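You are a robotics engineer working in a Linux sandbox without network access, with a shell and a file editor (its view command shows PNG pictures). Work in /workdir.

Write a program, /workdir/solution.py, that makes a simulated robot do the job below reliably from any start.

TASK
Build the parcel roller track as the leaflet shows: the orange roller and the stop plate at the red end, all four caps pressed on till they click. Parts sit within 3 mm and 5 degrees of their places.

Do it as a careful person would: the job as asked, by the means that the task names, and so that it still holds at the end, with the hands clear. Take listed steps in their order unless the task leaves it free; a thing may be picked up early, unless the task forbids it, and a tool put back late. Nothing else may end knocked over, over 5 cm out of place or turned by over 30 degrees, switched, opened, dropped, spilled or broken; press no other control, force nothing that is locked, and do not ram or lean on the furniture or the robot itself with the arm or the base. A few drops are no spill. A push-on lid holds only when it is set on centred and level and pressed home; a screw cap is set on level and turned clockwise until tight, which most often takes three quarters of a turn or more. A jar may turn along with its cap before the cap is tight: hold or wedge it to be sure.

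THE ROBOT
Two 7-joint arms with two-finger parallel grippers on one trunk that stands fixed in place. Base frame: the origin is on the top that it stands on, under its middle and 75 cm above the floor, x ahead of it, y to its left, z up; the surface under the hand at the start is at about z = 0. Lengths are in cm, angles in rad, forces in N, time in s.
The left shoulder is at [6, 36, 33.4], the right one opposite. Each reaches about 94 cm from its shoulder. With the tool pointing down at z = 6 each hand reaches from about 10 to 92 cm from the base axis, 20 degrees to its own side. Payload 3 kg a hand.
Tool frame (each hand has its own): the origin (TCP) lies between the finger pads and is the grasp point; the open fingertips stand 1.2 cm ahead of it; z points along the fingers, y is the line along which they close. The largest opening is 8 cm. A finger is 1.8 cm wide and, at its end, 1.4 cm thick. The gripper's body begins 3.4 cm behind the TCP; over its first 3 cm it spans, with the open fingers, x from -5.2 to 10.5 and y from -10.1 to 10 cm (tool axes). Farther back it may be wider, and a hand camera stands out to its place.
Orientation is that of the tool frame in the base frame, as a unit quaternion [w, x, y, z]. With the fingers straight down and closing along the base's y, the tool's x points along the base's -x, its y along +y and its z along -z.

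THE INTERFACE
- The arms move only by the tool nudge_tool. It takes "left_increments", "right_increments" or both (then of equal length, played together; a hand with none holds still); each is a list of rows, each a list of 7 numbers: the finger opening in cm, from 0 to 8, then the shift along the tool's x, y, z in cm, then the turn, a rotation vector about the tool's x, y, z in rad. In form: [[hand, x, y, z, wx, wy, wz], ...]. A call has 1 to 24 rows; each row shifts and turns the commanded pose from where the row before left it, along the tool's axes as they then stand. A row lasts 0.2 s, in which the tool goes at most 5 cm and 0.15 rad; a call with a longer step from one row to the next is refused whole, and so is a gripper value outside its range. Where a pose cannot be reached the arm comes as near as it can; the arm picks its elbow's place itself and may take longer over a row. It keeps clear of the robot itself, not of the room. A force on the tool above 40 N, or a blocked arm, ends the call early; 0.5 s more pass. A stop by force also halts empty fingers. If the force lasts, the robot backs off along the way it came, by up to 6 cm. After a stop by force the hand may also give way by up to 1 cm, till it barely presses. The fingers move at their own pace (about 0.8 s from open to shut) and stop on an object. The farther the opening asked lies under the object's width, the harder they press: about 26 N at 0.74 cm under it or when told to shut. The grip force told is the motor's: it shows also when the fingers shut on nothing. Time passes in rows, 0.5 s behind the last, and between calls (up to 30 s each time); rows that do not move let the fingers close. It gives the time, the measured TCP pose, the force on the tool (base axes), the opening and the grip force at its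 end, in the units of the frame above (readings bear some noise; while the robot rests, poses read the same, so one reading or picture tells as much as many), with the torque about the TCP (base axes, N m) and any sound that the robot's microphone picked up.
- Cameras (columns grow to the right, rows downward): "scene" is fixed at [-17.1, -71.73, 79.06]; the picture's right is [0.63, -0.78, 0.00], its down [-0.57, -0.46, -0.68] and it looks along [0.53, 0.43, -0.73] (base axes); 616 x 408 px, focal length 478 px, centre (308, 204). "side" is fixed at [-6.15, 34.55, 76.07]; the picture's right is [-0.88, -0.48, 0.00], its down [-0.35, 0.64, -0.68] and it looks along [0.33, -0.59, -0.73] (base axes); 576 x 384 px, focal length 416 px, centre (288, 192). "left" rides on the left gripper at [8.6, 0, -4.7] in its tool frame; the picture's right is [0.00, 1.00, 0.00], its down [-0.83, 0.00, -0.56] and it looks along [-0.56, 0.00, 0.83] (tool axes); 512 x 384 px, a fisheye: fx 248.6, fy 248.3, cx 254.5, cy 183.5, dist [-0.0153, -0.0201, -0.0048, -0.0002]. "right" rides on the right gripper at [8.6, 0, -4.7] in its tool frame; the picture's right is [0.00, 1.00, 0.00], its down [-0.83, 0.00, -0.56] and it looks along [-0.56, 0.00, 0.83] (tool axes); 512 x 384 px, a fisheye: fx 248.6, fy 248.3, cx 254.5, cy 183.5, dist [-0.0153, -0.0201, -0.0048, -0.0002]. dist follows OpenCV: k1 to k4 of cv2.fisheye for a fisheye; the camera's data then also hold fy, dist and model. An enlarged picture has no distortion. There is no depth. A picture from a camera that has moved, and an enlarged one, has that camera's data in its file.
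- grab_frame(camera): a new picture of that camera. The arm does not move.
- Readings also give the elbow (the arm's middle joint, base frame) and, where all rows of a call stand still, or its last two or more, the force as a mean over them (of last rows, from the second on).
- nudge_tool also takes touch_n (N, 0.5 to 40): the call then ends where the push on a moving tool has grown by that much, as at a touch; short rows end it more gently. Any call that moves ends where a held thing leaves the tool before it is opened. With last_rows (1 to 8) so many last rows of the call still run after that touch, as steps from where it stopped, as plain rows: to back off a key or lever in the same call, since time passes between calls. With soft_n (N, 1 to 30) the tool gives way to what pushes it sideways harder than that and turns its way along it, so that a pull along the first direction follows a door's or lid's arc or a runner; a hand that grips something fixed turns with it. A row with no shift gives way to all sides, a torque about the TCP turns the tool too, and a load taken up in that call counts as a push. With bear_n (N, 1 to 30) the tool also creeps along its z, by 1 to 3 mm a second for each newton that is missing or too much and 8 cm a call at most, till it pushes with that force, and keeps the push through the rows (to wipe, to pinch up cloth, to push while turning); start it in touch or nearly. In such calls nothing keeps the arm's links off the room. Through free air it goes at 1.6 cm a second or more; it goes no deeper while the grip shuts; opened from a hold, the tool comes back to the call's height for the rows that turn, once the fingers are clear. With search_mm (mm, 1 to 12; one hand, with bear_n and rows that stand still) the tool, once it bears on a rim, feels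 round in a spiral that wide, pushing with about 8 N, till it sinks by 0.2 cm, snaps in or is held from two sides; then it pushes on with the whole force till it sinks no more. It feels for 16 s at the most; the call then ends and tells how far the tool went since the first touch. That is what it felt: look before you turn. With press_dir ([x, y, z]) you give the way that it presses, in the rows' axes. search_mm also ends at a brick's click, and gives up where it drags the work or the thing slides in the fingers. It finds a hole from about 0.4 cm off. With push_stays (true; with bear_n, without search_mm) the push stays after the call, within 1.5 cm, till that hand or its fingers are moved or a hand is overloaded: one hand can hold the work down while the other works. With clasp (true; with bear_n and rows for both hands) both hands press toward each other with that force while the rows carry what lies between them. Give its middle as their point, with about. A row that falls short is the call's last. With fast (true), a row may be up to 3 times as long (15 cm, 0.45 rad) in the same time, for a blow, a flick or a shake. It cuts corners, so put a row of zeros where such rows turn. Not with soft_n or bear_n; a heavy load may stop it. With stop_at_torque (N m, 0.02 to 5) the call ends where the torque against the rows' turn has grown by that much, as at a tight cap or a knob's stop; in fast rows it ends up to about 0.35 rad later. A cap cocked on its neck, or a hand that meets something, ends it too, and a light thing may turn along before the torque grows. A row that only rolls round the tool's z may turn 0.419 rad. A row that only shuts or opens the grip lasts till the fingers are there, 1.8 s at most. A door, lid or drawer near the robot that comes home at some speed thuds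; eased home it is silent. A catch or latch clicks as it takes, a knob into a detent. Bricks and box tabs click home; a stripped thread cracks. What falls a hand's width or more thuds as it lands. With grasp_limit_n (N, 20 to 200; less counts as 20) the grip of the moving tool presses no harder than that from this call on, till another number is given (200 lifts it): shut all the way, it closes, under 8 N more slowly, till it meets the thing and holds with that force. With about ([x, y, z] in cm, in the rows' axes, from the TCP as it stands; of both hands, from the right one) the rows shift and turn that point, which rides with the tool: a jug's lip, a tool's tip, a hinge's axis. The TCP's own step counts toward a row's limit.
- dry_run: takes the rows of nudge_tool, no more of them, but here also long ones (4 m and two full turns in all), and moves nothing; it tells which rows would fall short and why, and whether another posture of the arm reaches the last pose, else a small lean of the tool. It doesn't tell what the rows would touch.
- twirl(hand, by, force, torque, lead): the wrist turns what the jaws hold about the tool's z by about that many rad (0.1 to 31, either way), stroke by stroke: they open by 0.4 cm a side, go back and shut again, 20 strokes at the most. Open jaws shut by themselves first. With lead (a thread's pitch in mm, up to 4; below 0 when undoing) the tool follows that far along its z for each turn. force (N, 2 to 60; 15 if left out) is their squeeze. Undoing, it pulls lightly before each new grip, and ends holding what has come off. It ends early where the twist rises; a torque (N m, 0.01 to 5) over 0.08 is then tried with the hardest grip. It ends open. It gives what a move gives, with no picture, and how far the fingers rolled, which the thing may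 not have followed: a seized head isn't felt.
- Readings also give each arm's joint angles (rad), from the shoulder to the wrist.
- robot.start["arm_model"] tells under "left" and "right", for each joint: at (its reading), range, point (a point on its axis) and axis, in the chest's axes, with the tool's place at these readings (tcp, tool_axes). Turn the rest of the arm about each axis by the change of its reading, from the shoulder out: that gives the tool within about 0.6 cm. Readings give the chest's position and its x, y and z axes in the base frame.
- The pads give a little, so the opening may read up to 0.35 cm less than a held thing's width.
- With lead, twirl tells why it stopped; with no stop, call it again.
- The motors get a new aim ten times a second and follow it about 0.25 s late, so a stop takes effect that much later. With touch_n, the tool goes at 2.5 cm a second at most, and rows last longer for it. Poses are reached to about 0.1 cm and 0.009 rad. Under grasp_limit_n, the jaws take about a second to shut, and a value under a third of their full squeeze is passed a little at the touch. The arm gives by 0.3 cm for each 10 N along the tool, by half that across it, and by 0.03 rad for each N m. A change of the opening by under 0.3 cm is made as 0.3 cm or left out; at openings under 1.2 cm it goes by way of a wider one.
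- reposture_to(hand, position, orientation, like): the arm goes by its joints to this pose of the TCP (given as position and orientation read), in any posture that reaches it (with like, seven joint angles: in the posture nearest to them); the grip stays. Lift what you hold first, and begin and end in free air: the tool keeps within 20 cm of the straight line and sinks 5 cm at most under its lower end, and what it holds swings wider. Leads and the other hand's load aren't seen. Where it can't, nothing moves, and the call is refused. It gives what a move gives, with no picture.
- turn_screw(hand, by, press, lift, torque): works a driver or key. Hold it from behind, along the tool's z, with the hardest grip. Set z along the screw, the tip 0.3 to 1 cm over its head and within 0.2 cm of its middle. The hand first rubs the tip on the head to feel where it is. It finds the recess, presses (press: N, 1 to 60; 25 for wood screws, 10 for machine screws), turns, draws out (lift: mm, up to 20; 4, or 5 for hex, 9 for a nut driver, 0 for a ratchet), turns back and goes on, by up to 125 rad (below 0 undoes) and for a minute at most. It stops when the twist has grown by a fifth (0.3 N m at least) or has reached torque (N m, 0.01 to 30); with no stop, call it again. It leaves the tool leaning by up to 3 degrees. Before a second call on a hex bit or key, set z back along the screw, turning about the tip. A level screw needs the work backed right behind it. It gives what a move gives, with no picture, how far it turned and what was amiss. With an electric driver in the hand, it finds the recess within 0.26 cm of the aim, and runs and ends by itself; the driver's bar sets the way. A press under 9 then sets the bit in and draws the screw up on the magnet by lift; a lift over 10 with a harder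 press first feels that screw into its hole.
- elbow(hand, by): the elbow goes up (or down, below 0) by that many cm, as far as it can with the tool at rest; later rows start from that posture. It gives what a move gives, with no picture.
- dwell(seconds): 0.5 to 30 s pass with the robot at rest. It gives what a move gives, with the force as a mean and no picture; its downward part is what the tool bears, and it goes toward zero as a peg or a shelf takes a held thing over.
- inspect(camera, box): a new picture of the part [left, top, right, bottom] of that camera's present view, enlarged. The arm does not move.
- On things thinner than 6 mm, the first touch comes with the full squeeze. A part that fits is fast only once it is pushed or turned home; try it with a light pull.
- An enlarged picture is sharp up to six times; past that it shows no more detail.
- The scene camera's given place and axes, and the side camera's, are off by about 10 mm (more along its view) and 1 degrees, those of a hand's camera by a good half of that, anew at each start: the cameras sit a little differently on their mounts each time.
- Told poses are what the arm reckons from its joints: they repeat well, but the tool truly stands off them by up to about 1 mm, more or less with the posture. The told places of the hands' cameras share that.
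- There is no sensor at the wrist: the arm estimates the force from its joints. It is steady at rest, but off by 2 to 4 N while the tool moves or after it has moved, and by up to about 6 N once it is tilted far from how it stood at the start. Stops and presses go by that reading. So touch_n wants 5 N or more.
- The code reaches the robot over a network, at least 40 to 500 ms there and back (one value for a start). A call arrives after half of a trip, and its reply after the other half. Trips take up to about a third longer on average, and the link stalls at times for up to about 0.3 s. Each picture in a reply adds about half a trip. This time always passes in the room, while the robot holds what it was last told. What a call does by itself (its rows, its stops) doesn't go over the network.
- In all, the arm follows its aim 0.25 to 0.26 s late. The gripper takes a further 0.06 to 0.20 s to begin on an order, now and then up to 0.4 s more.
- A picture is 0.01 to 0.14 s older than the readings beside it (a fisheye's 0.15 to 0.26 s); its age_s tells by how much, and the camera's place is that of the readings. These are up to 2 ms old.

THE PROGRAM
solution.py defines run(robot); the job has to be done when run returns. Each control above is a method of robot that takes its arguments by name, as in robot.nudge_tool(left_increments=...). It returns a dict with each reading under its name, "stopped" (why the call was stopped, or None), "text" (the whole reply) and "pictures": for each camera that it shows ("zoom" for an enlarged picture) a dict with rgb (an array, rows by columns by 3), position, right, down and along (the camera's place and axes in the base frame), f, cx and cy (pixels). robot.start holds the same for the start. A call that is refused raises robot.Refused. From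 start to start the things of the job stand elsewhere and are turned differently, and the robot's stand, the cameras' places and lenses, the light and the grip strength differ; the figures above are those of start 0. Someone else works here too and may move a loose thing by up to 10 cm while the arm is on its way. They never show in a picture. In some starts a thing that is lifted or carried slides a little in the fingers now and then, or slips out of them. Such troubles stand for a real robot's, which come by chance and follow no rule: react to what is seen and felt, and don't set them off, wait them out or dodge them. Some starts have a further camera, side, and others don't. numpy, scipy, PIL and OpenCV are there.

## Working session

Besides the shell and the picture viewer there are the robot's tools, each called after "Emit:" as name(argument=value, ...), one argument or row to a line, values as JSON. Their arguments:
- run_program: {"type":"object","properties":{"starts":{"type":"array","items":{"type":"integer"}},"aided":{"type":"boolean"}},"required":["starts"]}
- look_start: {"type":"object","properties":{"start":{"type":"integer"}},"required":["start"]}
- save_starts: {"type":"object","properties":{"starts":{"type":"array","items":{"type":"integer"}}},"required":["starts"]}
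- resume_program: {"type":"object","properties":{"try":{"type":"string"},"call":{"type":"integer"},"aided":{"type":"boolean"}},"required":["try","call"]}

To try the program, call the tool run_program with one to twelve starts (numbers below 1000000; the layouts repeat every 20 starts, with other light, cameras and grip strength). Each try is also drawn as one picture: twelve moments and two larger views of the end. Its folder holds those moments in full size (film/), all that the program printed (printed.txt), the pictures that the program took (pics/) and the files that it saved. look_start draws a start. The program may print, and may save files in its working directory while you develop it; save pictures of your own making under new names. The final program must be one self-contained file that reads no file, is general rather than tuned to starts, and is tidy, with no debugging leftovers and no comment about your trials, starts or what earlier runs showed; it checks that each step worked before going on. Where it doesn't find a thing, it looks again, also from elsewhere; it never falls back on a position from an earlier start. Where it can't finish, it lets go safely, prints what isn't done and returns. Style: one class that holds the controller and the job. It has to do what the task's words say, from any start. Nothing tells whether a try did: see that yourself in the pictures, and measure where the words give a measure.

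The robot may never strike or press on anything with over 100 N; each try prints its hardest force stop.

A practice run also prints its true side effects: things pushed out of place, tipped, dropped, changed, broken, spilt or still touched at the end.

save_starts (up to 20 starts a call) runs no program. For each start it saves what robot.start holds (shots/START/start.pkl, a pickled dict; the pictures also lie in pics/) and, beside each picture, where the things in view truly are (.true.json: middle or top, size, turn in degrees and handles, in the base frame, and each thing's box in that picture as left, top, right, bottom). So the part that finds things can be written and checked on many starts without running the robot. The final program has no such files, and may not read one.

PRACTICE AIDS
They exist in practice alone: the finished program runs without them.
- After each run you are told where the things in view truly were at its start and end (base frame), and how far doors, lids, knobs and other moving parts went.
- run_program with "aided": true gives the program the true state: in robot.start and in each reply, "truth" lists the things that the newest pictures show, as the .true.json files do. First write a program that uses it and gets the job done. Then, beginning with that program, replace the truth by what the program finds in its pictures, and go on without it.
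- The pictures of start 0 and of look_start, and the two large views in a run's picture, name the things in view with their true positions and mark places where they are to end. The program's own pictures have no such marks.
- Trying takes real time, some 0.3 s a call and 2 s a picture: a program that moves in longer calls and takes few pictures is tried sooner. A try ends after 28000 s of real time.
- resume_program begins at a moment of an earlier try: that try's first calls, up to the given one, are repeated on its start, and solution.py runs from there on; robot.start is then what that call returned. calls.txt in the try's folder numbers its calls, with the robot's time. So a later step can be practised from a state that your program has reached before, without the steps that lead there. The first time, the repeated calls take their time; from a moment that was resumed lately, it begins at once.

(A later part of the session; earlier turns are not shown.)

Emit:
resume_program(
  try="043_start57",
  call=539,
)

```text
start 57: the program ran to its end; ended at 2122 s after 738 calls; force stops 0; side effects: none; picture: runs/046_start57/film.png
truly, at the start (base frame, cm): slotted rail middle [29.8, -4.0, 2.0], turned 0.0 degrees; yellow guide bar middle [29.8, 6.4, 1.7], turned 0.0 degrees; slotted rail middle [29.8, 1.2, 2.0], turned 0.0 degrees; yellow guide bar middle [31.8, 13.5, 1.7], turned 12.0 degrees; blue roller middle [22.4, -45.6, 2.1], turned -90.0 degrees; blue roller middle [22.4, -58.6, 2.1], turned -90.0 degrees; blue roller middle [37.2, -45.6, 2.1], turned -90.0 degrees; blue roller middle [37.2, -52.1, 2.1], turned -90.0 degrees; orange brake roller middle [22.4, -52.1, 2.1], turned -90.0 degrees; red stop plate middle [40.3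, -13.5, 3.9], turned 0.0 degrees; green ramp middle [39.2, -33.0, 2.2], turned 0.0 degrees; push cap middle [34.8, -10.0, 1.5], turned -90.0 degrees; push cap middle [36.6, -16.3, 1.5], turned 66.0 degrees; push cap middle [34.8, -32.5, 1.5], turned -90.0 degrees; push cap middle [33.8, -38.1, 1.5], turned -144.0 degrees; track leaflet middle [55.2, -24.0, 13.3], turned -90.0 degrees
truly, at the end (base frame, cm): slotted rail middle [17.9, -24.1, 2.8], turned -90.0 degrees; yellow guide bar middle [29.7, -24.1, 5.3], turned -90.0 degrees; slotted rail middle [29.7, -24.1, 2.8], turned -90.0 degrees; yellow guide bar middle [18.0, -24.0, 5.3], turned -90.0 degrees; blue roller middle [23.9, -15.5, 3.3], turned -90.0 degrees; blue roller middle [23.8, -24.1, 3.3], turned -90.0 degrees; blue roller middle [23.9, -19.8, 3.3], turned -90.0 degrees; blue roller middle [23.8, -28.4, 3.3], turned -90.0 degrees; orange brake roller middle [23.9, -32.7, 3.3], turned -90.0 degrees; red stop plate middle [23.8, -35.7, 4.5], turned -90.0 degrees; green ramp middle [23.8, -11.4, 3.0], turned -90.0 degrees; push cap middle [18.1, -37.4, 7.3], turned -179.0 degrees; push cap middle [29.7, -37.4, 7.3], turned 46.0 degrees; push cap middle [18.0, -10.6, 7.3], turned -6.0 degrees; push cap middle [29.6, -10.6, 7.3], turned -55.0 degrees; washcloth middle [23.0, -79.8, 2.2], its own corners [[21.9, -84.6, 0.3], [29.1, -75.8, 0.3], [19.6, -77.7, 3.9], [13.7, -86.8, 0.3]], 28% lying open
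done 15 /15 attempt #134 there is no way to take the part; attempt #162 there is no way to take the part; attempt #190 there is no way to take the part; attempt #218 there is no way to take the part; pick #259 the part is no longer where it was 0.75/133 0.9; attempt #290 there is no way to take the part; pick #466 the part is no longer where it was 0.76/139 0.9;
```

```bash
cd /workdir; grep -vE '^  #|^guide bar|^locate_track|^survey' runs/046_start57/log.txt | cut -c1-190 | uniq | head -75
```

```text
find_fallen guide bar True guide bar[17.34 -27.90 7.22] y-92.8 t29.2 (19.5s)
workable_plan NONE (5.4s)
workable_plan NONE (14.6s)
workable_plan NONE (13.7s)
workable_plan NONE (13.5s)
workable_plan NONE (13.8s)
workable_plan NONE (13.4s)
workable_plan NONE (15.1s)
workable_plan NONE (14.2s)
workable_plan NONE (14.1s)
plan_handover NONE 
workable_plan NONE 
workable_plan NONE (15.1s)
workable_plan NONE (14.7s)
workable_plan NONE (14.0s)
workable_plan NONE (13.7s)
workable_plan NONE (13.3s)
workable_plan NONE (14.9s)
workable_plan NONE (14.0s)
workable_plan NONE (13.8s)
plan_handover NONE 
push_aside False (3.1s)
forget attempt guide bar[17.34 -27.90 7.22] y-92.8 t29.2 0.65/122 
!! attempt #134 there is no way to take the part 
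find_fallen guide bar True guide bar[17.39 -27.88 7.20] y-93.0 t31.5 (12.6s)
workable_plan NONE 
plan_handover NONE 
workable_plan NONE 
plan_handover NONE 
push_aside False 
forget attempt guide bar[17.39 -27.88 7.20] y-93.0 t31.5 0.59/99 
!! attempt #162 there is no way to take the part 
find_fallen guide bar True guide bar[17.47 -27.83 7.16] y-93.3 t33.9 (13.0s)
workable_plan NONE 
plan_handover NONE 
workable_plan NONE 
plan_handover NONE 
push_aside False 
forget attempt guide bar[17.47 -27.83 7.16] y-93.3 t33.9 0.64/119 
!! attempt #190 there is no way to take the part 
find_fallen guide bar True guide bar[17.56 -27.71 7.17] y-93.6 t42.1 (12.6s)
workable_plan NONE 
plan_handover NONE 
workable_plan NONE 
plan_handover NONE 
push_aside False 
forget attempt guide bar[17.56 -27.71 7.17] y-93.6 t42.1 0.66/126 
!! attempt #218 there is no way to take the part 
find_fallen guide bar True guide bar[17.59 -27.41 6.90] y86.4 t73.1 (12.5s)
workable_plan NONE 
plan_handover left guide bar[17.59 -27.41 6.90] y86.4 t73.1 cost 9.2 take[17.57 -24.19 7.40][83 32 -8] put[17.87 -20.63 6.14][90 36 0] hold[3.13 0.92 0.00][-25 0 -90] meet[38.31 2.25 28.46][
!! pick #259 the part is no longer where it was 0.75/133 0.92/111 0.75/133 0.91/103 0.73/126 0.91/93
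forget attempt guide bar[17.59 -27.41 6.90] y86.4 t73.1 0.91/93 
find_fallen guide bar True guide bar[18.07 -20.33 6.11] y-93.7 t44.4 (13.2s)
workable_plan NONE 
plan_handover NONE 
workable_plan NONE 
plan_handover NONE 
push_aside False 
forget attempt guide bar[18.07 -20.33 6.11] y-93.7 t44.4 0.68/135 
!! attempt #290 there is no way to take the part 
find_fallen guide bar True guide bar[17.62 -27.34 6.83] y86.3 t71.4 (12.1s)
workable_plan NONE 
plan_handover NONE (72.7s)
plan_handover right guide bar[17.62 -27.34 6.83] y86.3 t71.4 cost 11.1 take[17.92 -18.17 6.59][77 30 -22] put[29.63 2.68 2.56][180 24 0] hold[9.13 0.92 0.00][-25 0 -90] meet[26.87 -0.46 28.7
pick False 0.94/227 0.97/236 0.95/225 0.97/236 0.95/217 0.97/236 0.95/203 0.92/221 0.94/194 0.92/211 0.95/184 0.93/209 0.94/175 0.92/195 0.94/165 0.91/181 0.94/155 0.91/171 0.93/145 0.91/165
workable_plan NONE 
plan_handover left guide bar[17.58 -28.43 6.93] y86.4 t71.4 cost 9.3 take[17.53 -25.21 7.44][82 31 -10] put[17.87 -20.63 6.14][90 36 0] hold[3.13 0.92 0.00][-25 0 -90] meet[38.31 2.25 28.46]
pick False 0.92/175 0.86/157 0.96/184 0.82/147 0.95/177 0.78/137 0.94/161 0.76/130 0.94/152 0.72/115 0.94/142 0.70/108 0.93/130 0.72/116 0.92/121 0.72/115 0.92/111 0.72/116 0.91/98 0.70/107 
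workable_plan NONE 
plan_handover left guide bar[17.87 -27.17 6.85] y86.5 t71.3 cost 9.4 take[17.82 -23.96 7.36][82 31 -10] put[17.87 -20.63 6.14][90 36 0] hold[3.13 0.92 0.00][-25 0 -90] meet[38.31 2.25 28.46]
!! pick #466 the part is no longer where it was 0.76/139 0.92/109 0.76/138 0.91/101 0.73/128 0.90/90
forget attempt guide bar[17.87 -27.17 6.85] y86.5 t71.3 0.90/90 
find_fallen guide bar True guide bar[17.66 -27.51 6.95] y86.3 t129.5 (13.0s)
workable_plan NONE 
```

```bash
cd /workdir && cat mk.sh && ./mk.sh final && wc -l solution.py src/*.py && awk 'length>110' solution.py | head && python -m pyflakes solution.py 2>&1 | head
```

```text
#!/bin/bash
cd /workdir; cat src/a_geo.py src/b_vis.py src/c_find.py src/d_job.py > main.py; if [ "$1" = final ]; then cp main.py solution.py; else cat main.py src/z_dev.py > solution.py; fi; python -c "
import time;t=time.time();import solution;print('import',round(time.time()-t,1))"
import 0.9
  2179 solution.py
   360 src/a_geo.py
   260 src/b_vis.py
   336 src/c_find.py
  1223 src/d_job.py
    34 src/drops.py
    86 src/z_dev.py
  4478 total
python3.13: No module named pyflakes
```

```bash
cd /workdir && cat src/a_geo.py src/b_vis.py
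```

```text
"""Builds the parcel roller track with both arms and their hand cameras.

Every part has a small model made of convex pieces. A part is found by its colour and then
located by fitting the model's edges to the pictures. The same models serve to choose grips
and paths that keep the hand clear. Lengths are in cm and poses are 4 x 4 matrices.
"""
import re
from contextlib import contextmanager, suppress
from functools import lru_cache
from itertools import combinations, islice, product
from types import SimpleNamespace as Record

import cv2
import numpy as np
from scipy.ndimage import map_coordinates
from scipy.optimize import least_squares
from scipy.spatial import ConvexHull
from scipy.spatial.transform import Rotation


# ---------------------------------------------------------------------------------- poses

def motion(step):
    """The pose for a shift and a rotation vector, given as six numbers."""
    pose = np.eye(4)
    pose[:3, 3] = step[:3]
    pose[:3, :3] = Rotation.from_rotvec(step[3:6]).as_matrix()
    return pose


def step_of(pose):
    return np.r_[pose[:3, 3], Rotation.from_matrix(pose[:3, :3]).as_rotvec()]


def shift(x=0.0, y=0.0, z=0.0):
    pose = np.eye(4)
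    pose[:3, 3] = x, y, z
    return pose


def turn(axis, degrees):
    return motion(np.r_[0, 0, 0, np.eye(3)["xyz".index(axis)] * np.radians(degrees)])


def inverse(pose):
    return np.linalg.inv(pose)


def apply(pose, points):
    return np.asarray(points, float) @ pose[:3, :3].T + pose[:3, 3]


def place_of(pose):
    return pose[:3, 3].copy()


def heading(pose):
    """The direction of a pose's x axis seen from above, in degrees."""
    return np.degrees(np.arctan2(pose[1, 0], pose[0, 0]))


def gap(first, second):
    """The distance and the angle (rad) between two poses."""
    step = step_of(inverse(first) @ second)
    return np.linalg.norm(step[:3]), np.linalg.norm(step[3:])


def blend(first, second, share):
    """The pose that lies a share of the straight way from one pose to another."""
    return first @ motion(step_of(inverse(first) @ second) * share)


def way_between(first, second, pace):
    """Poses along the straight way to the second pose, at most `pace` apart and little turned."""
    distance, angle = gap(first, second)
    count = int(np.ceil(max(distance / pace, angle / min(0.13, 0.05 * pace), 1)))
    return [blend(first, second, k / count) for k in range(1, count + 1)]


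def raised(pose, height):
    return shift(z=height) @ pose


def hand_pose(point, yaw=0.0, pitch=0.0, roll=0.0):
    """A tool pose; with no angles the fingers point down and close along y."""
    return shift(*point) @ turn("z", yaw) @ turn("y", pitch) @ turn("x", roll) @ turn("y", 180)


def steps_along(poses):
    return [step_of(inverse(a) @ b) for a, b in zip(poses, poses[1:])]


def rows(arm, steps):
    """The argument of nudge_tool or dry_run that moves an arm by these steps."""
    return {arm.side + "_increments": [[float(arm.jaws), *map(float, step)] for step in steps]}


def easiest_yaw(arm, hand):
    """The yaw at which the arm's last joint is in the middle of its range."""
    x, y, _ = place_of(hand) - arm.shoulder
    return np.degrees(np.arctan2(y, x)) + 45 * arm.mirror


def hand_angles(arm, hand):
    """Yaw, pitch and roll of a tool pose; the yaw runs through the range of the wrist."""
    yaw, pitch, roll = Rotation.from_matrix((hand @ turn("y", 180))[:3, :3]).as_euler("ZYX", degrees=True)
    middle = easiest_yaw(arm, hand)
    return np.array([middle + (yaw - middle + 180) % 360 - 180, pitch, roll])


def strain(arm, hand):
    """A cost for poses that fold the arm tightly, stretch it or twist its wrist far."""
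    axis = hand[:3, 2]
    to_wrist = place_of(hand) - 21 * axis - arm.shoulder
    lengthwise = to_wrist @ axis
    span = np.hypot(np.linalg.norm(to_wrist - lengthwise * axis) - 8.8, lengthwise)
    twist = abs(hand_angles(arm, hand)[0] - easiest_yaw(arm, hand))
    folded = 0.3 * max(0.0, 24 - span) ** 2 + 4 * np.clip(22.6 - span, 0, 0.5)
    stretched = 0.02 * max(0.0, span - 60) ** 2 + 20 * (span > 71)
    return folded + stretched + (max(0.0, twist - 95) / 35) ** 2


# --------------------------------------------------------------------------------- shapes

def piece(corners, colour=None):
    """A convex piece: its corners and the planes of its faces."""
    corners = np.array(corners, float)
    planes = ConvexHull(corners).equations
    _, distinct = np.unique(np.round(planes, 4) + 0.0, axis=0, return_index=True)
    return Record(corners=corners, planes=planes[distinct], colour=colour)


def box(xs, ys, zs, colour=None):
    return piece(list(product(xs, ys, zs)), colour)


def circle(radius, sides=24):
    angles = 2 * np.pi * (np.arange(sides) + 0.5) / sides
    radius = radius * (1 + np.pi ** 2 / (3 * sides ** 2))
    return np.c_[radius * np.cos(angles), radius * np.sin(angles)]


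def post(x, y, rings, colour=None, sides=24):
    """An upright round piece through rings of (height, radius)."""
    return piece([(x + a, y + b, z) for z, r in rings for a, b in circle(r, sides)], colour)


def rod(length, radius, bevel, colour=None, sides=24):
    """A round piece along the x axis with bevelled ends."""
    rings = (length / 2 - bevel, radius), (length / 2, radius - bevel)
    return piece([(end * x, a, b) for end in (-1, 1) for x, r in rings for a, b in circle(r, sides)],
                 colour)


def depth_in(solid, points):
    """How far points lie outside a piece; below zero inside."""
    return (points @ solid.planes[:, :3].T + solid.planes[:, 3]).max(axis=1)


def along(start, end, spacing, least=1):
    count = max(least, int(np.ceil(np.linalg.norm(end - start) / spacing)))
    points = start + ((np.arange(count) + 0.5) / count)[:, None] * (end - start)
    return points, (end - start) / np.linalg.norm(end - start)


def make_shape(pieces, marks=(), spacing=0.2, least=1):
    """Samples the outer edges of the pieces and of the marks (outline, normal, colour)."""
    rows = []
    for solid in pieces:
        on_face = np.abs(solid.planes[:, :3] @ solid.corners.T + solid.planes[:, 3:]) < 1e-4
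        for a, b in combinations(range(len(on_face)), 2):
            ends = solid.corners[on_face[a] & on_face[b]]
            if len(ends) != 2:
                continue
            points, tangent = along(ends[0], ends[1], spacing, least)
            one, two = solid.planes[a, :3], solid.planes[b, :3]
            for other in pieces:
                for lift in (0.02 * one - 0.01 * two, 0.02 * two - 0.01 * one):
                    if other is not solid:
                        points = points[depth_in(other, points + lift) > 0]
            rows += [(p, tangent, one, two, one + two, one @ two < 0.86, solid.colour or "")
                     for p in points]
    for outline, normal, colour in marks:
        outline = np.array(outline, float)
        for start, end in zip(outline, np.roll(outline, -1, axis=0)):
            points, tangent = along(start, end, spacing)
            outward = np.cross(tangent, normal)
            rows += [(p, tangent, normal, normal, outward, True, colour) for p in points]
    names = "points", "tangents", "one", "two", "outward", "sharp", "colours"
    corners = np.vstack([solid.corners for solid in pieces])
    low, high = corners.min(axis=0), corners.max(axis=0)
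    shape = Record(pieces=pieces, bounds=box(*zip(low, high)), middle=(low + high) / 2,
                   radius=np.linalg.norm(high - low) / 2,
                   **{name: np.array(column) for name, column in zip(names, zip(*rows))})
    sparse = np.unique(np.round(shape.points / 0.4), axis=0, return_index=True)[1]
    middles = [solid.corners.mean(axis=0) for solid in pieces]
    shape.probes = np.vstack([corners, shape.points[sparse], *middles])
    return shape


RAIL_GAP = 5.85         # from the middle of the bed to each row of pins
PIN_REACH = 13.4        # from the middle of a rail to each hole
PIN_TOP = 6.2           # above the bed
BED_THICKNESS = 0.8
SLOTS = (-11.6, -8.6, -4.3, 0.0, 4.3, 8.6, 11.6)
UP = np.array([0.0, 0.0, 1.0])


def holes(z, radius, xs=(-PIN_REACH, PIN_REACH)):
    """Holes for the pins, as marks on a part's face at that height."""
    side = np.sign(z)
    return [([(x + a, side * b, z) for a, b in circle(radius, 16)], side * UP, "") for x in xs]


def bed_shape():
    """The origin is the middle of the top, and x points to the red end."""
    pieces = [box((-15.5, 15.5), (-7.56, 7.56), (-BED_THICKNESS, 0), "grey")]
    for x, y in product((-PIN_REACH, PIN_REACH), (-RAIL_GAP, RAIL_GAP)):
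        pieces.append(post(x, y, [(0, 0.3), (PIN_TOP - 0.4, 0.3), (PIN_TOP, 0.15)], sides=16))
    arrow = [(6.09, 0), (2.39, 2.05), (2.39, 0.585), (-6, 0.585), (-6, -0.585), (2.39, -0.585),
             (2.39, -2.05)]
    patch = [(12.22, -4.61), (15.03, -4.61), (15.03, 4.61), (12.22, 4.61)]
    return make_shape(pieces, [([(x, y, 0) for x, y in arrow], UP, "grey"),
                               ([(x, y, 0) for x, y in patch], UP, "red")])


def rail_shape():
    pieces = [box((-14.3, 14.3), (-0.7, 0.7), (-1.4, 0.2), "metal")]
    walls = [-14.3] + [slot + side for slot in SLOTS for side in (-0.38, 0.38)] + [14.3]
    for a, b in zip(walls[::2], walls[1::2]):
        top = (a + 0.11 * (a > -14), b - 0.11 * (b < 14))
        outline = [(a, 0.2), (b, 0.2), (top[0], 1.4), (top[1], 1.4)]
        outline += [(x, 1.12) for x in (a, b) if abs(x) < 14]
        pieces.append(piece([(x, y, z) for x, z in outline for y in (-0.7, 0.7)], "metal"))
    return make_shape(pieces, holes(1.4, 0.39) + holes(-1.4, 0.39))


def bar_shape():
    return make_shape([box((-14.3, 14.3), (-0.7, 0.7), (-1.1, 1.1), "yellow")],
                      holes(1.1, 0.37) + holes(-1.1, 0.37))


def roller_shape(colour):
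    return make_shape([rod(10, 1.25, 0.15, colour), rod(12.8, 0.3, 0.09, sides=12)])


def plate_shape():
    return make_shape([box((-4.97, 4.97), (-0.3, 0.3), (-3.1, 3.07), "red"),
                       box((-6.4, 6.4), (-0.3, 0.3), (-1.4, -0.44), "red")], spacing=0.3, least=18)


def ramp_shape():
    """The low side is at -y."""
    outline = [(-2.1, -1.55), (2.1, -1.55), (2.1, 1.55), (0.6, 1.55), (-2.1, -0.15)]
    return make_shape([piece([(x, y, z) for x in (-5, 5) for y, z in outline], "green"),
                       box((-6.4, 6.4), (0.8, 1.4), (0.17, 1.11), "green")])


def cap_shape():
    return make_shape([post(0, 0, [(-0.85, 1.0), (0.63, 1.0), (0.85, 0.35)], "black")],
                      holes(-0.85, 0.32, [0]))


def stand_shape(reach, half_width, side, bottom):
    """The four wooden blocks between which a part waits, in the frame of that part."""
    return make_shape([box((x - half_width, x + half_width), (0.37 * way, side * way), (bottom, bottom + 2.1))
                       for x in (-reach, reach) for way in (-1, 1)], spacing=0.4)


def leaflet_shape(half_width, backs):
    """A card that leans toward +y from its foot along the x axis; `backs` are its rear edges."""
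    outline = [(0, 0), (backs[0], 0), (14.6, 26.5), (backs[1], 26.5)]
    return make_shape([piece([(x, y, z) for x in (-half_width, half_width) for y, z in outline], "grey")],
                      spacing=0.5)


@lru_cache(maxsize=None)
def finger_shape(opening):
    """Both fingers, in the tool frame."""
    pieces, inner = [], opening / 2
    root = (0.1, -0.6), (1.5, -0.6), (2.6, -2.4), (2.6, -3.4), (0.1, -3.4)
    for side in (-1, 1):
        pieces.append(box((-0.9, 0.9), (side * inner, side * (inner + 1.4)), (-0.6, 1.2)))
        pieces.append(piece([(x, side * (inner + y), z) for x in (-1.05, 1.05) for y, z in root]))
    return make_shape(pieces, spacing=0.4)


PALM = make_shape([piece([(x * w, y, z) for x in (-1, 1) for y in (-10.1, 10.1)
                          for w, z in ((1.9, -3.4), (2.4, -7), (3.2, -10))]),
                   box((-5.2, -2), (-1.8, 1.8), (-10, -4.7))], spacing=0.8)
WRIST = make_shape([box((2, 10.5), (-1.8, 1.8), (-9, -3.4)),
                    post(0, 0, [(-10, 4.5), (-13, 6), (-17, 5), (-28, 5)], sides=12)], spacing=1.5)
GROUND = make_shape([box((-90, 90), (-60, 60), (-9, 0))], spacing=20)


def thing(shape, pose, **more):
    return Record(shape=shape, pose=pose, **more)


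def among(item, items):
    return any(item is other for other in items)


def lowest(item):
    return apply(item.pose, item.shape.probes)[:, 2].min()


def crosses(solid, starts, rays, grow):
    outside = starts @ solid.planes[:, :3].T + solid.planes[:, 3] - grow
    rate = rays @ solid.planes[:, :3].T + 1e-9
    share = -outside / rate
    return np.where(rate < 0, share, 0).max(axis=1) < np.where(rate > 0, share, 1).min(axis=1)


def hidden(eye, points, things, grow):
    """Which points lie behind the things, each grown by a margin."""
    result = np.zeros(len(points), bool)
    for item in things:
        back = inverse(item.pose)
        starts = apply(back, points)
        rays = apply(back, eye) - starts
        near = np.flatnonzero(crosses(item.shape.bounds, starts, rays, grow))
        for solid in item.shape.pieces if len(near) else ():
            result[near] |= crosses(solid, starts[near], rays[near], grow)
    return result


def gripper(hand, opening):
    return [thing(finger_shape(round(opening, 1)), hand), thing(PALM, hand)]


def whole_hand(hand, opening):
    return gripper(hand, opening) + [thing(WRIST, hand)]


def clearance(first, second, enough):
    """The distance between two things, or `enough` if it is more than that."""
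    apart = np.linalg.norm(apply(first.pose, first.shape.middle) - apply(second.pose, second.shape.middle))
    least = enough
    if apart < first.shape.radius + second.shape.radius + enough:
        for a, b in ((first, second), (second, first)):
            points = apply(inverse(b.pose) @ a.pose, a.shape.probes)
            points = points[depth_in(b.shape.bounds, points) < least]
            if len(points):
                least = min(least, *(depth_in(solid, points).min() for solid in b.shape.pieces))
    return least


BLOCKED = 100.0


def crowding(movers, obstacles, wanted=1.0, least=0.08):
    """A cost for coming near things; BLOCKED or more if they would touch."""
    cost = 0.0
    for mover, obstacle in product(movers, obstacles):
        room = clearance(mover, obstacle, wanted)
        if room < least:
            return BLOCKED
        cost += 2 * (1 - room / wanted) ** 2
    return cost


# ------------------------------------------------------------------------------- pictures

# Colour classes in log chromaticity: direction (degrees), its tolerance, least strength.
HUES = {"red": (-10, 18, 0.55), "orange": (-49, 15, 0.65), "yellow": (-79, 14, 0.68),
        "green": (-149, 22, 0.33), "blue": (135, 25, 0.3)}


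def chroma(rgb):
    logs = np.log(rgb + 4)
    return np.stack([logs[..., 0] - logs[..., 1], logs[..., 2] - logs[..., 1]], axis=-1)


def white_of(rgb):
    """The colour of white things (gripper, paper) in a picture."""
    pixels = rgb.reshape(-1, 3)
    pixels = pixels[pixels.max(axis=1) < 250]
    least = pixels.min(axis=1)
    return np.median(pixels[least > np.percentile(least, 93)], axis=0)


def ramp_up(value, middle, width):
    return np.clip(0.5 + (value - middle) / width, 0, 1)


def likeness(rgb, colour, white):
    """How well pixels match a colour class, from 0 to 1."""
    tint = chroma(rgb) - chroma(white)
    strength = np.linalg.norm(tint, axis=-1)
    if colour in HUES:
        direction, tolerance, least = HUES[colour]
        angle = np.degrees(np.arctan2(tint[..., 1], tint[..., 0]))
        off = np.abs((angle - direction + 180) % 360 - 180)
        return ramp_up(strength, least, 0.2) * ramp_up(-off, -tolerance, 10)
    plain = ramp_up(tint[..., 1], -0.14, 0.12) * ramp_up(-strength, -0.33, 0.12)
    light = rgb.mean(axis=-1) / white.mean()
    if colour == "bright":
        return plain * ramp_up(light, 0.52, 0.14)
    if colour == "black":
        return ramp_up(tint[..., 1], -0.2, 0.12) * ramp_up(-strength, -0.33, 0.12) \
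            * ramp_up(-light, -0.36, 0.14)
    return plain


def make_view(picture, arm, hand, opening):
    """A picture with its camera pose, corrected for how the camera sits on its mount."""
    told = np.eye(4)
    told[:3] = np.array([picture[key] for key in ("right", "down", "along", "position")]).T
    told[:3, :3] = Rotation.from_matrix(told[:3, :3]).as_matrix()
    told = arm.offset @ told
    rgb = cv2.GaussianBlur(np.asarray(picture["rgb"], np.float32), (0, 0), 0.8)
    return Record(rgb=rgb, told=told, pose=told @ arm.mount, gripper=gripper(hand, opening),
                  focal=np.array([picture["f"], picture.get("fy", picture["f"])]),
                  centre=np.array([picture["cx"], picture["cy"]]),
                  bend=picture["dist"] if picture.get("model") == "fisheye" else None,
                  white=white_of(rgb) if arm.white is None else arm.white)


def project(view, points, pose=None):
    local = apply(inverse(view.pose if pose is None else pose), points)
    if view.bend is None:
        flat = local[:, :2] / np.maximum(local[:, 2:], 1e-3)
    else:
        radius = np.linalg.norm(local[:, :2], axis=1) + 1e-9
        angle = np.arctan2(radius, local[:, 2])
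        bent = angle * np.polyval([*view.bend[::-1], 1], np.minimum(angle, 1.3) ** 2)
        flat = local[:, :2] * (bent / radius)[:, None]
    return view.centre + view.focal * flat


def in_picture(view, pixels, border=4):
    height, width = view.rgb.shape[:2]
    inside = ((pixels >= border) & (pixels < np.array([width, height]) - border)).all(axis=1)
    if view.bend is not None:
        inside &= np.linalg.norm(pixels - view.centre, axis=1) < 0.98 * view.focal[0]
    return inside


def colours_at(view, pixels):
    """Samples the picture at a two-dimensional array of pixel places."""
    return cv2.remap(view.rgb, pixels.astype(np.float32), None, cv2.INTER_LINEAR,
                     borderMode=cv2.BORDER_REPLICATE)


def visible_edges(view, body, others, limit=450):
    """Edge samples of the body that the view shows: outlines, creases and marks."""
    eye = place_of(view.pose)
    found = []
    for item in body:
        shape, axes = item.shape, item.pose[:3, :3].T
        sight = apply(inverse(item.pose), eye) - shape.points
        sight /= np.linalg.norm(sight, axis=1, keepdims=True)
        one, two = (shape.one * sight).sum(axis=1), (shape.two * sight).sum(axis=1)
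        outline = (one > 0) != (two > 0)
        keep = outline | (shape.sharp & (one > 0.1) & (two > 0.1))
        outward = shape.outward
        if "metal" in shape.colours:    # its sides mirror what is around, so only tops count
            first, second = shape.one @ axes[:, 2] > 0.7, shape.two @ axes[:, 2] > 0.7
            keep = outline = (first & (one > 0.1)) | (second & (two > 0.1))
            outward = np.where((first != second)[:, None],
                               np.where(first[:, None], shape.two, shape.one), outward)
        found.append((apply(item.pose, shape.points[keep]), shape.tangents[keep] @ axes,
                      outward[keep] @ axes, shape.colours[keep], outline[keep], shape.sharp[keep],
                      (one == two)[keep]))
    points, tangents, outward, colours, outline, sharp, mark = map(np.concatenate, zip(*found))
    pixels = project(view, points)
    keep = np.flatnonzero(in_picture(view, pixels))
    keep = keep[~hidden(eye, points[keep], body, -0.02)]
    keep = keep[~hidden(eye, points[keep], [*view.gripper, *others], 0.08)]
    if len(keep) > limit:
        keep = keep[np.linspace(0, len(keep) - 1, limit).astype(int)]
    points, pixels = points[keep], pixels[keep]
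    slopes = np.stack([project(view, points + 0.01 * axis) - pixels for axis in np.eye(3)], 2) / 0.01
    run = np.einsum("nij,nj->ni", slopes, tangents[keep])
    normals = np.c_[-run[:, 1], run[:, 0]] / (np.linalg.norm(run, axis=1, keepdims=True) + 1e-9)
    pull = np.einsum("ni,nij->nj", normals, slopes)
    side = np.where((pull * outward[keep]).sum(axis=1) < 0, -1, 1)[:, None]
    sheen = 0.3 * np.linalg.norm(pull, axis=1) * ~sharp[keep]   # round rims mirror what is near
    return Record(points=points, pixels=pixels, normals=normals * side, pull=pull * side,
                  colours=colours[keep], outline=outline[keep], mark=mark[keep],
                  crosswise=np.abs(tangents[keep] @ body[0].pose[:3, 0]) < 0.7,
                  inset=np.maximum(2.5, sheen))


def edge_candidates(view, edges, reach, count=4):
    """The likeliest edges along each sample's normal: their offsets (px) and weights."""
    def sample(distances):
        line = edges.pixels[:, None] + distances[..., None] * edges.normals[:, None]
        aside = 1.2 * edges.normals[:, None, ::-1] * [-1, 1]
        return sum(colours_at(view, line + k * aside) for k in (-1, 0, 1)) / 3

    steps = np.arange(-np.ceil(reach) - 3, np.ceil(reach) + 3.1, 0.5)
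    profile, inside = sample(steps), sample(steps[6:-6] - edges.inset[:, None])
    contrast = np.linalg.norm(profile[:, 4:] - profile[:, :-4], axis=2)
    before, here, after = contrast[:, 3:-5], contrast[:, 4:-4], contrast[:, 5:-3]
    weights = here ** 2 / (here ** 2 + (5 + 0.06 * profile[:, 6:-6].mean(axis=2)) ** 2)
    weights *= (here > before) & (here >= after) & (weights > 0.15)
    for colour in set(edges.colours) - {""}:
        rows = edges.colours == colour
        weights[rows] *= 0.15 + 0.85 * likeness(inside[rows], colour, view.white)
    offsets = steps[6:-6] + 0.25 * (before - after) / np.minimum(before - 2 * here + after, -1e-6)
    best = np.argsort(-weights, axis=1)[:, :count]
    weights = np.take_along_axis(weights, best, 1)
    return np.take_along_axis(offsets, best, 1) * (weights > 0), weights


def consensus(rates, offsets, weights, prior, starts, blurs):
    """Climbs from each start to the step that most edges agree on; returns the best one."""
    def agreement(steps, blur):
        misses = offsets - (steps @ rates.T)[:, :, None]
        return weights * np.exp(-0.5 * (misses / blur) ** 2)

    def merit(steps, blur):
        votes = np.log(agreement(steps, blur).max(axis=2) + 0.15).sum(axis=1)
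        return votes - ((steps - prior) ** 2).sum(axis=1)

    steps = starts[np.argsort(-merit(starts, blurs[0]))[:24]]
    for blur in blurs:
        agree = agreement(steps, blur)
        total = (agree.sum(axis=2) + 0.15) * max(1.0, blur) ** 2
        normal = (rates.T * (agree.sum(axis=2) / total)[:, None]) @ rates + np.eye(len(prior))
        right = ((agree * offsets).sum(axis=2) / total) @ rates + prior
        steps = np.linalg.solve(normal, right[:, :, None])[:, :, 0]
    best = np.argmax(merit(steps, blurs[-1]))
    return steps[best], agreement(steps[best:best + 1], blurs[-1])[0]


def doubled(points, pixels, normals):
    """Which samples were matched to the same bit of an edge as a far one of the same model."""
    apart = pixels[:, None] - pixels
    same = (np.linalg.norm(apart, axis=2) < 5) & (np.abs((apart * normals[:, None]).sum(axis=2)) < 1.5)
    return (same & (np.linalg.norm(points[:, None] - points, axis=2) > 1)).any(axis=1)


def fit(views, body, others, spread, frame=None):
    """Moves a rigid group of things so that its edges meet those in the views.

    `spread` tells how uncertain the pose is, as shifts and turns in the axes of `frame`
    (by default the base axes at the first thing). The result holds the correcting motion,
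    the first thing's new pose, the matches, and the share of edges that were found: of all
    outlines (`support`), and of the edges that tell its place along its length (`lengthwise`).
    """
    frame = shift(*place_of(body[0].pose)) if frame is None else frame
    scale = np.r_[spread, 0.25]                 # the last one: outlines seem grown by blur (px)
    random = np.random.default_rng(0)
    state = np.zeros(7)
    result = Record(move=np.eye(4), pose=body[0].pose, support=0.0, lengthwise=0.0, merit=0)
    for wide in (1.0, 0.3, 0.0):
        moved = [thing(item.shape, result.move @ item.pose) for item in body]
        pivot = apply(result.move, place_of(frame))
        found = []
        for view in views:
            edges = visible_edges(view, moved, others)
            if len(edges.points) < 8:
                continue
            rates = np.c_[edges.pull @ frame[:3, :3],
                          np.cross(edges.points - pivot, edges.pull) @ frame[:3, :3],
                          edges.outline] * scale
            reach = min(2.2 * wide * np.percentile(np.linalg.norm(rates, axis=1), 90), 40) + 3
            offsets, weights = edge_candidates(view, edges, reach)
            offsets -= (edges.outline * state[6] * scale[6])[:, None]
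            found.append(Record(view=view, edges=edges, rates=rates, offsets=offsets,
                                weights=weights, reach=reach))
        if not found:
            return result
        rates, offsets, weights = (np.vstack([getattr(f, key) for f in found])
                                   for key in ("rates", "offsets", "weights"))
        starts = wide * random.normal(size=(int(400 * wide) + 1, 7))
        starts[0] = 0
        first = max(1.2, np.mean([f.reach for f in found]) / 6)
        blurs = np.r_[np.geomspace(first, 1.0, 8), 0.8, 0.8]
        step, agree = consensus(rates, offsets, weights, -state, starts, blurs)
        state += step
        matched = apply(inverse(result.pose), np.vstack([f.edges.points for f in found]))
        result.move = frame @ motion(state[:6] * scale[:6]) @ inverse(frame)
        result.pose = result.move @ body[0].pose
    outline = np.concatenate([f.edges.outline for f in found])
    offset = np.take_along_axis(offsets, agree.argmax(axis=1)[:, None], 1) + \
        (outline * state[6] * scale[6])[:, None]
    normals = np.vstack([f.edges.normals for f in found])
    good = agree.max(axis=1) > 0.15
    pixels = np.vstack([f.edges.pixels for f in found]) + offset * normals
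    result.matches = Record(points=matched[good], pixels=pixels[good], normals=normals[good])
    result.support = good[outline].mean() if outline.any() else 0.0
    source = np.concatenate([np.full(len(f.rates), k) for k, f in enumerate(found)])
    twice = sum(doubled(*(values[good & (source == k)] for values in (matched, pixels, normals))).sum()
                for k in range(len(found)))
    expected = outline | np.concatenate([f.edges.mark for f in found])
    crosswise = expected & np.concatenate([f.edges.crosswise for f in found])
    result.lengthwise = np.r_[good[crosswise], [0.6] * 3].mean()        # middling if none is in view
    result.merit = int(good.sum() - (~good & expected).sum() - twice / 2)
    return result


def clear_best(fits):
    """The best of some fits, where a later one has to be clearly better than an earlier one."""
    best = fits[0]
    for other in fits[1:]:
        if other.merit > best.merit + 0.04 * abs(best.merit) + 2:
            best = other
    return best


def calibrate(views, matches, bed_pose):
    """Finds how the camera sits on its mount, and where the bed lies, from several views."""
    wobble = np.array([0.04, 0.04, 0.04, 0.001, 0.001, 0.001])   # of the told poses
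    spread = np.r_[0.6, 0.6, 0.6, 0.02, 0.02, 0.02, 2, 2, 0.1, 0.005, 0.005, 0.1]

    def misses(state):
        mount, bed = motion(state[:6] * spread[:6]), bed_pose @ motion(state[6:12] * spread[6:])
        rows = []
        for view, match, error in zip(views, matches, state[12:].reshape(-1, 6)):
            pixels = project(view, apply(bed, match.points), view.told @ mount @ motion(error * wobble))
            miss = ((pixels - match.pixels) * match.normals).sum(axis=1)
            rows.append(miss / (1 + miss ** 2) ** 0.25)
        return np.concatenate([*rows, state])

    state = least_squares(misses, np.zeros(12 + 6 * len(views)), method="lm").x
    return motion(state[:6] * spread[:6]), bed_pose @ motion(state[6:12] * spread[6:])
```

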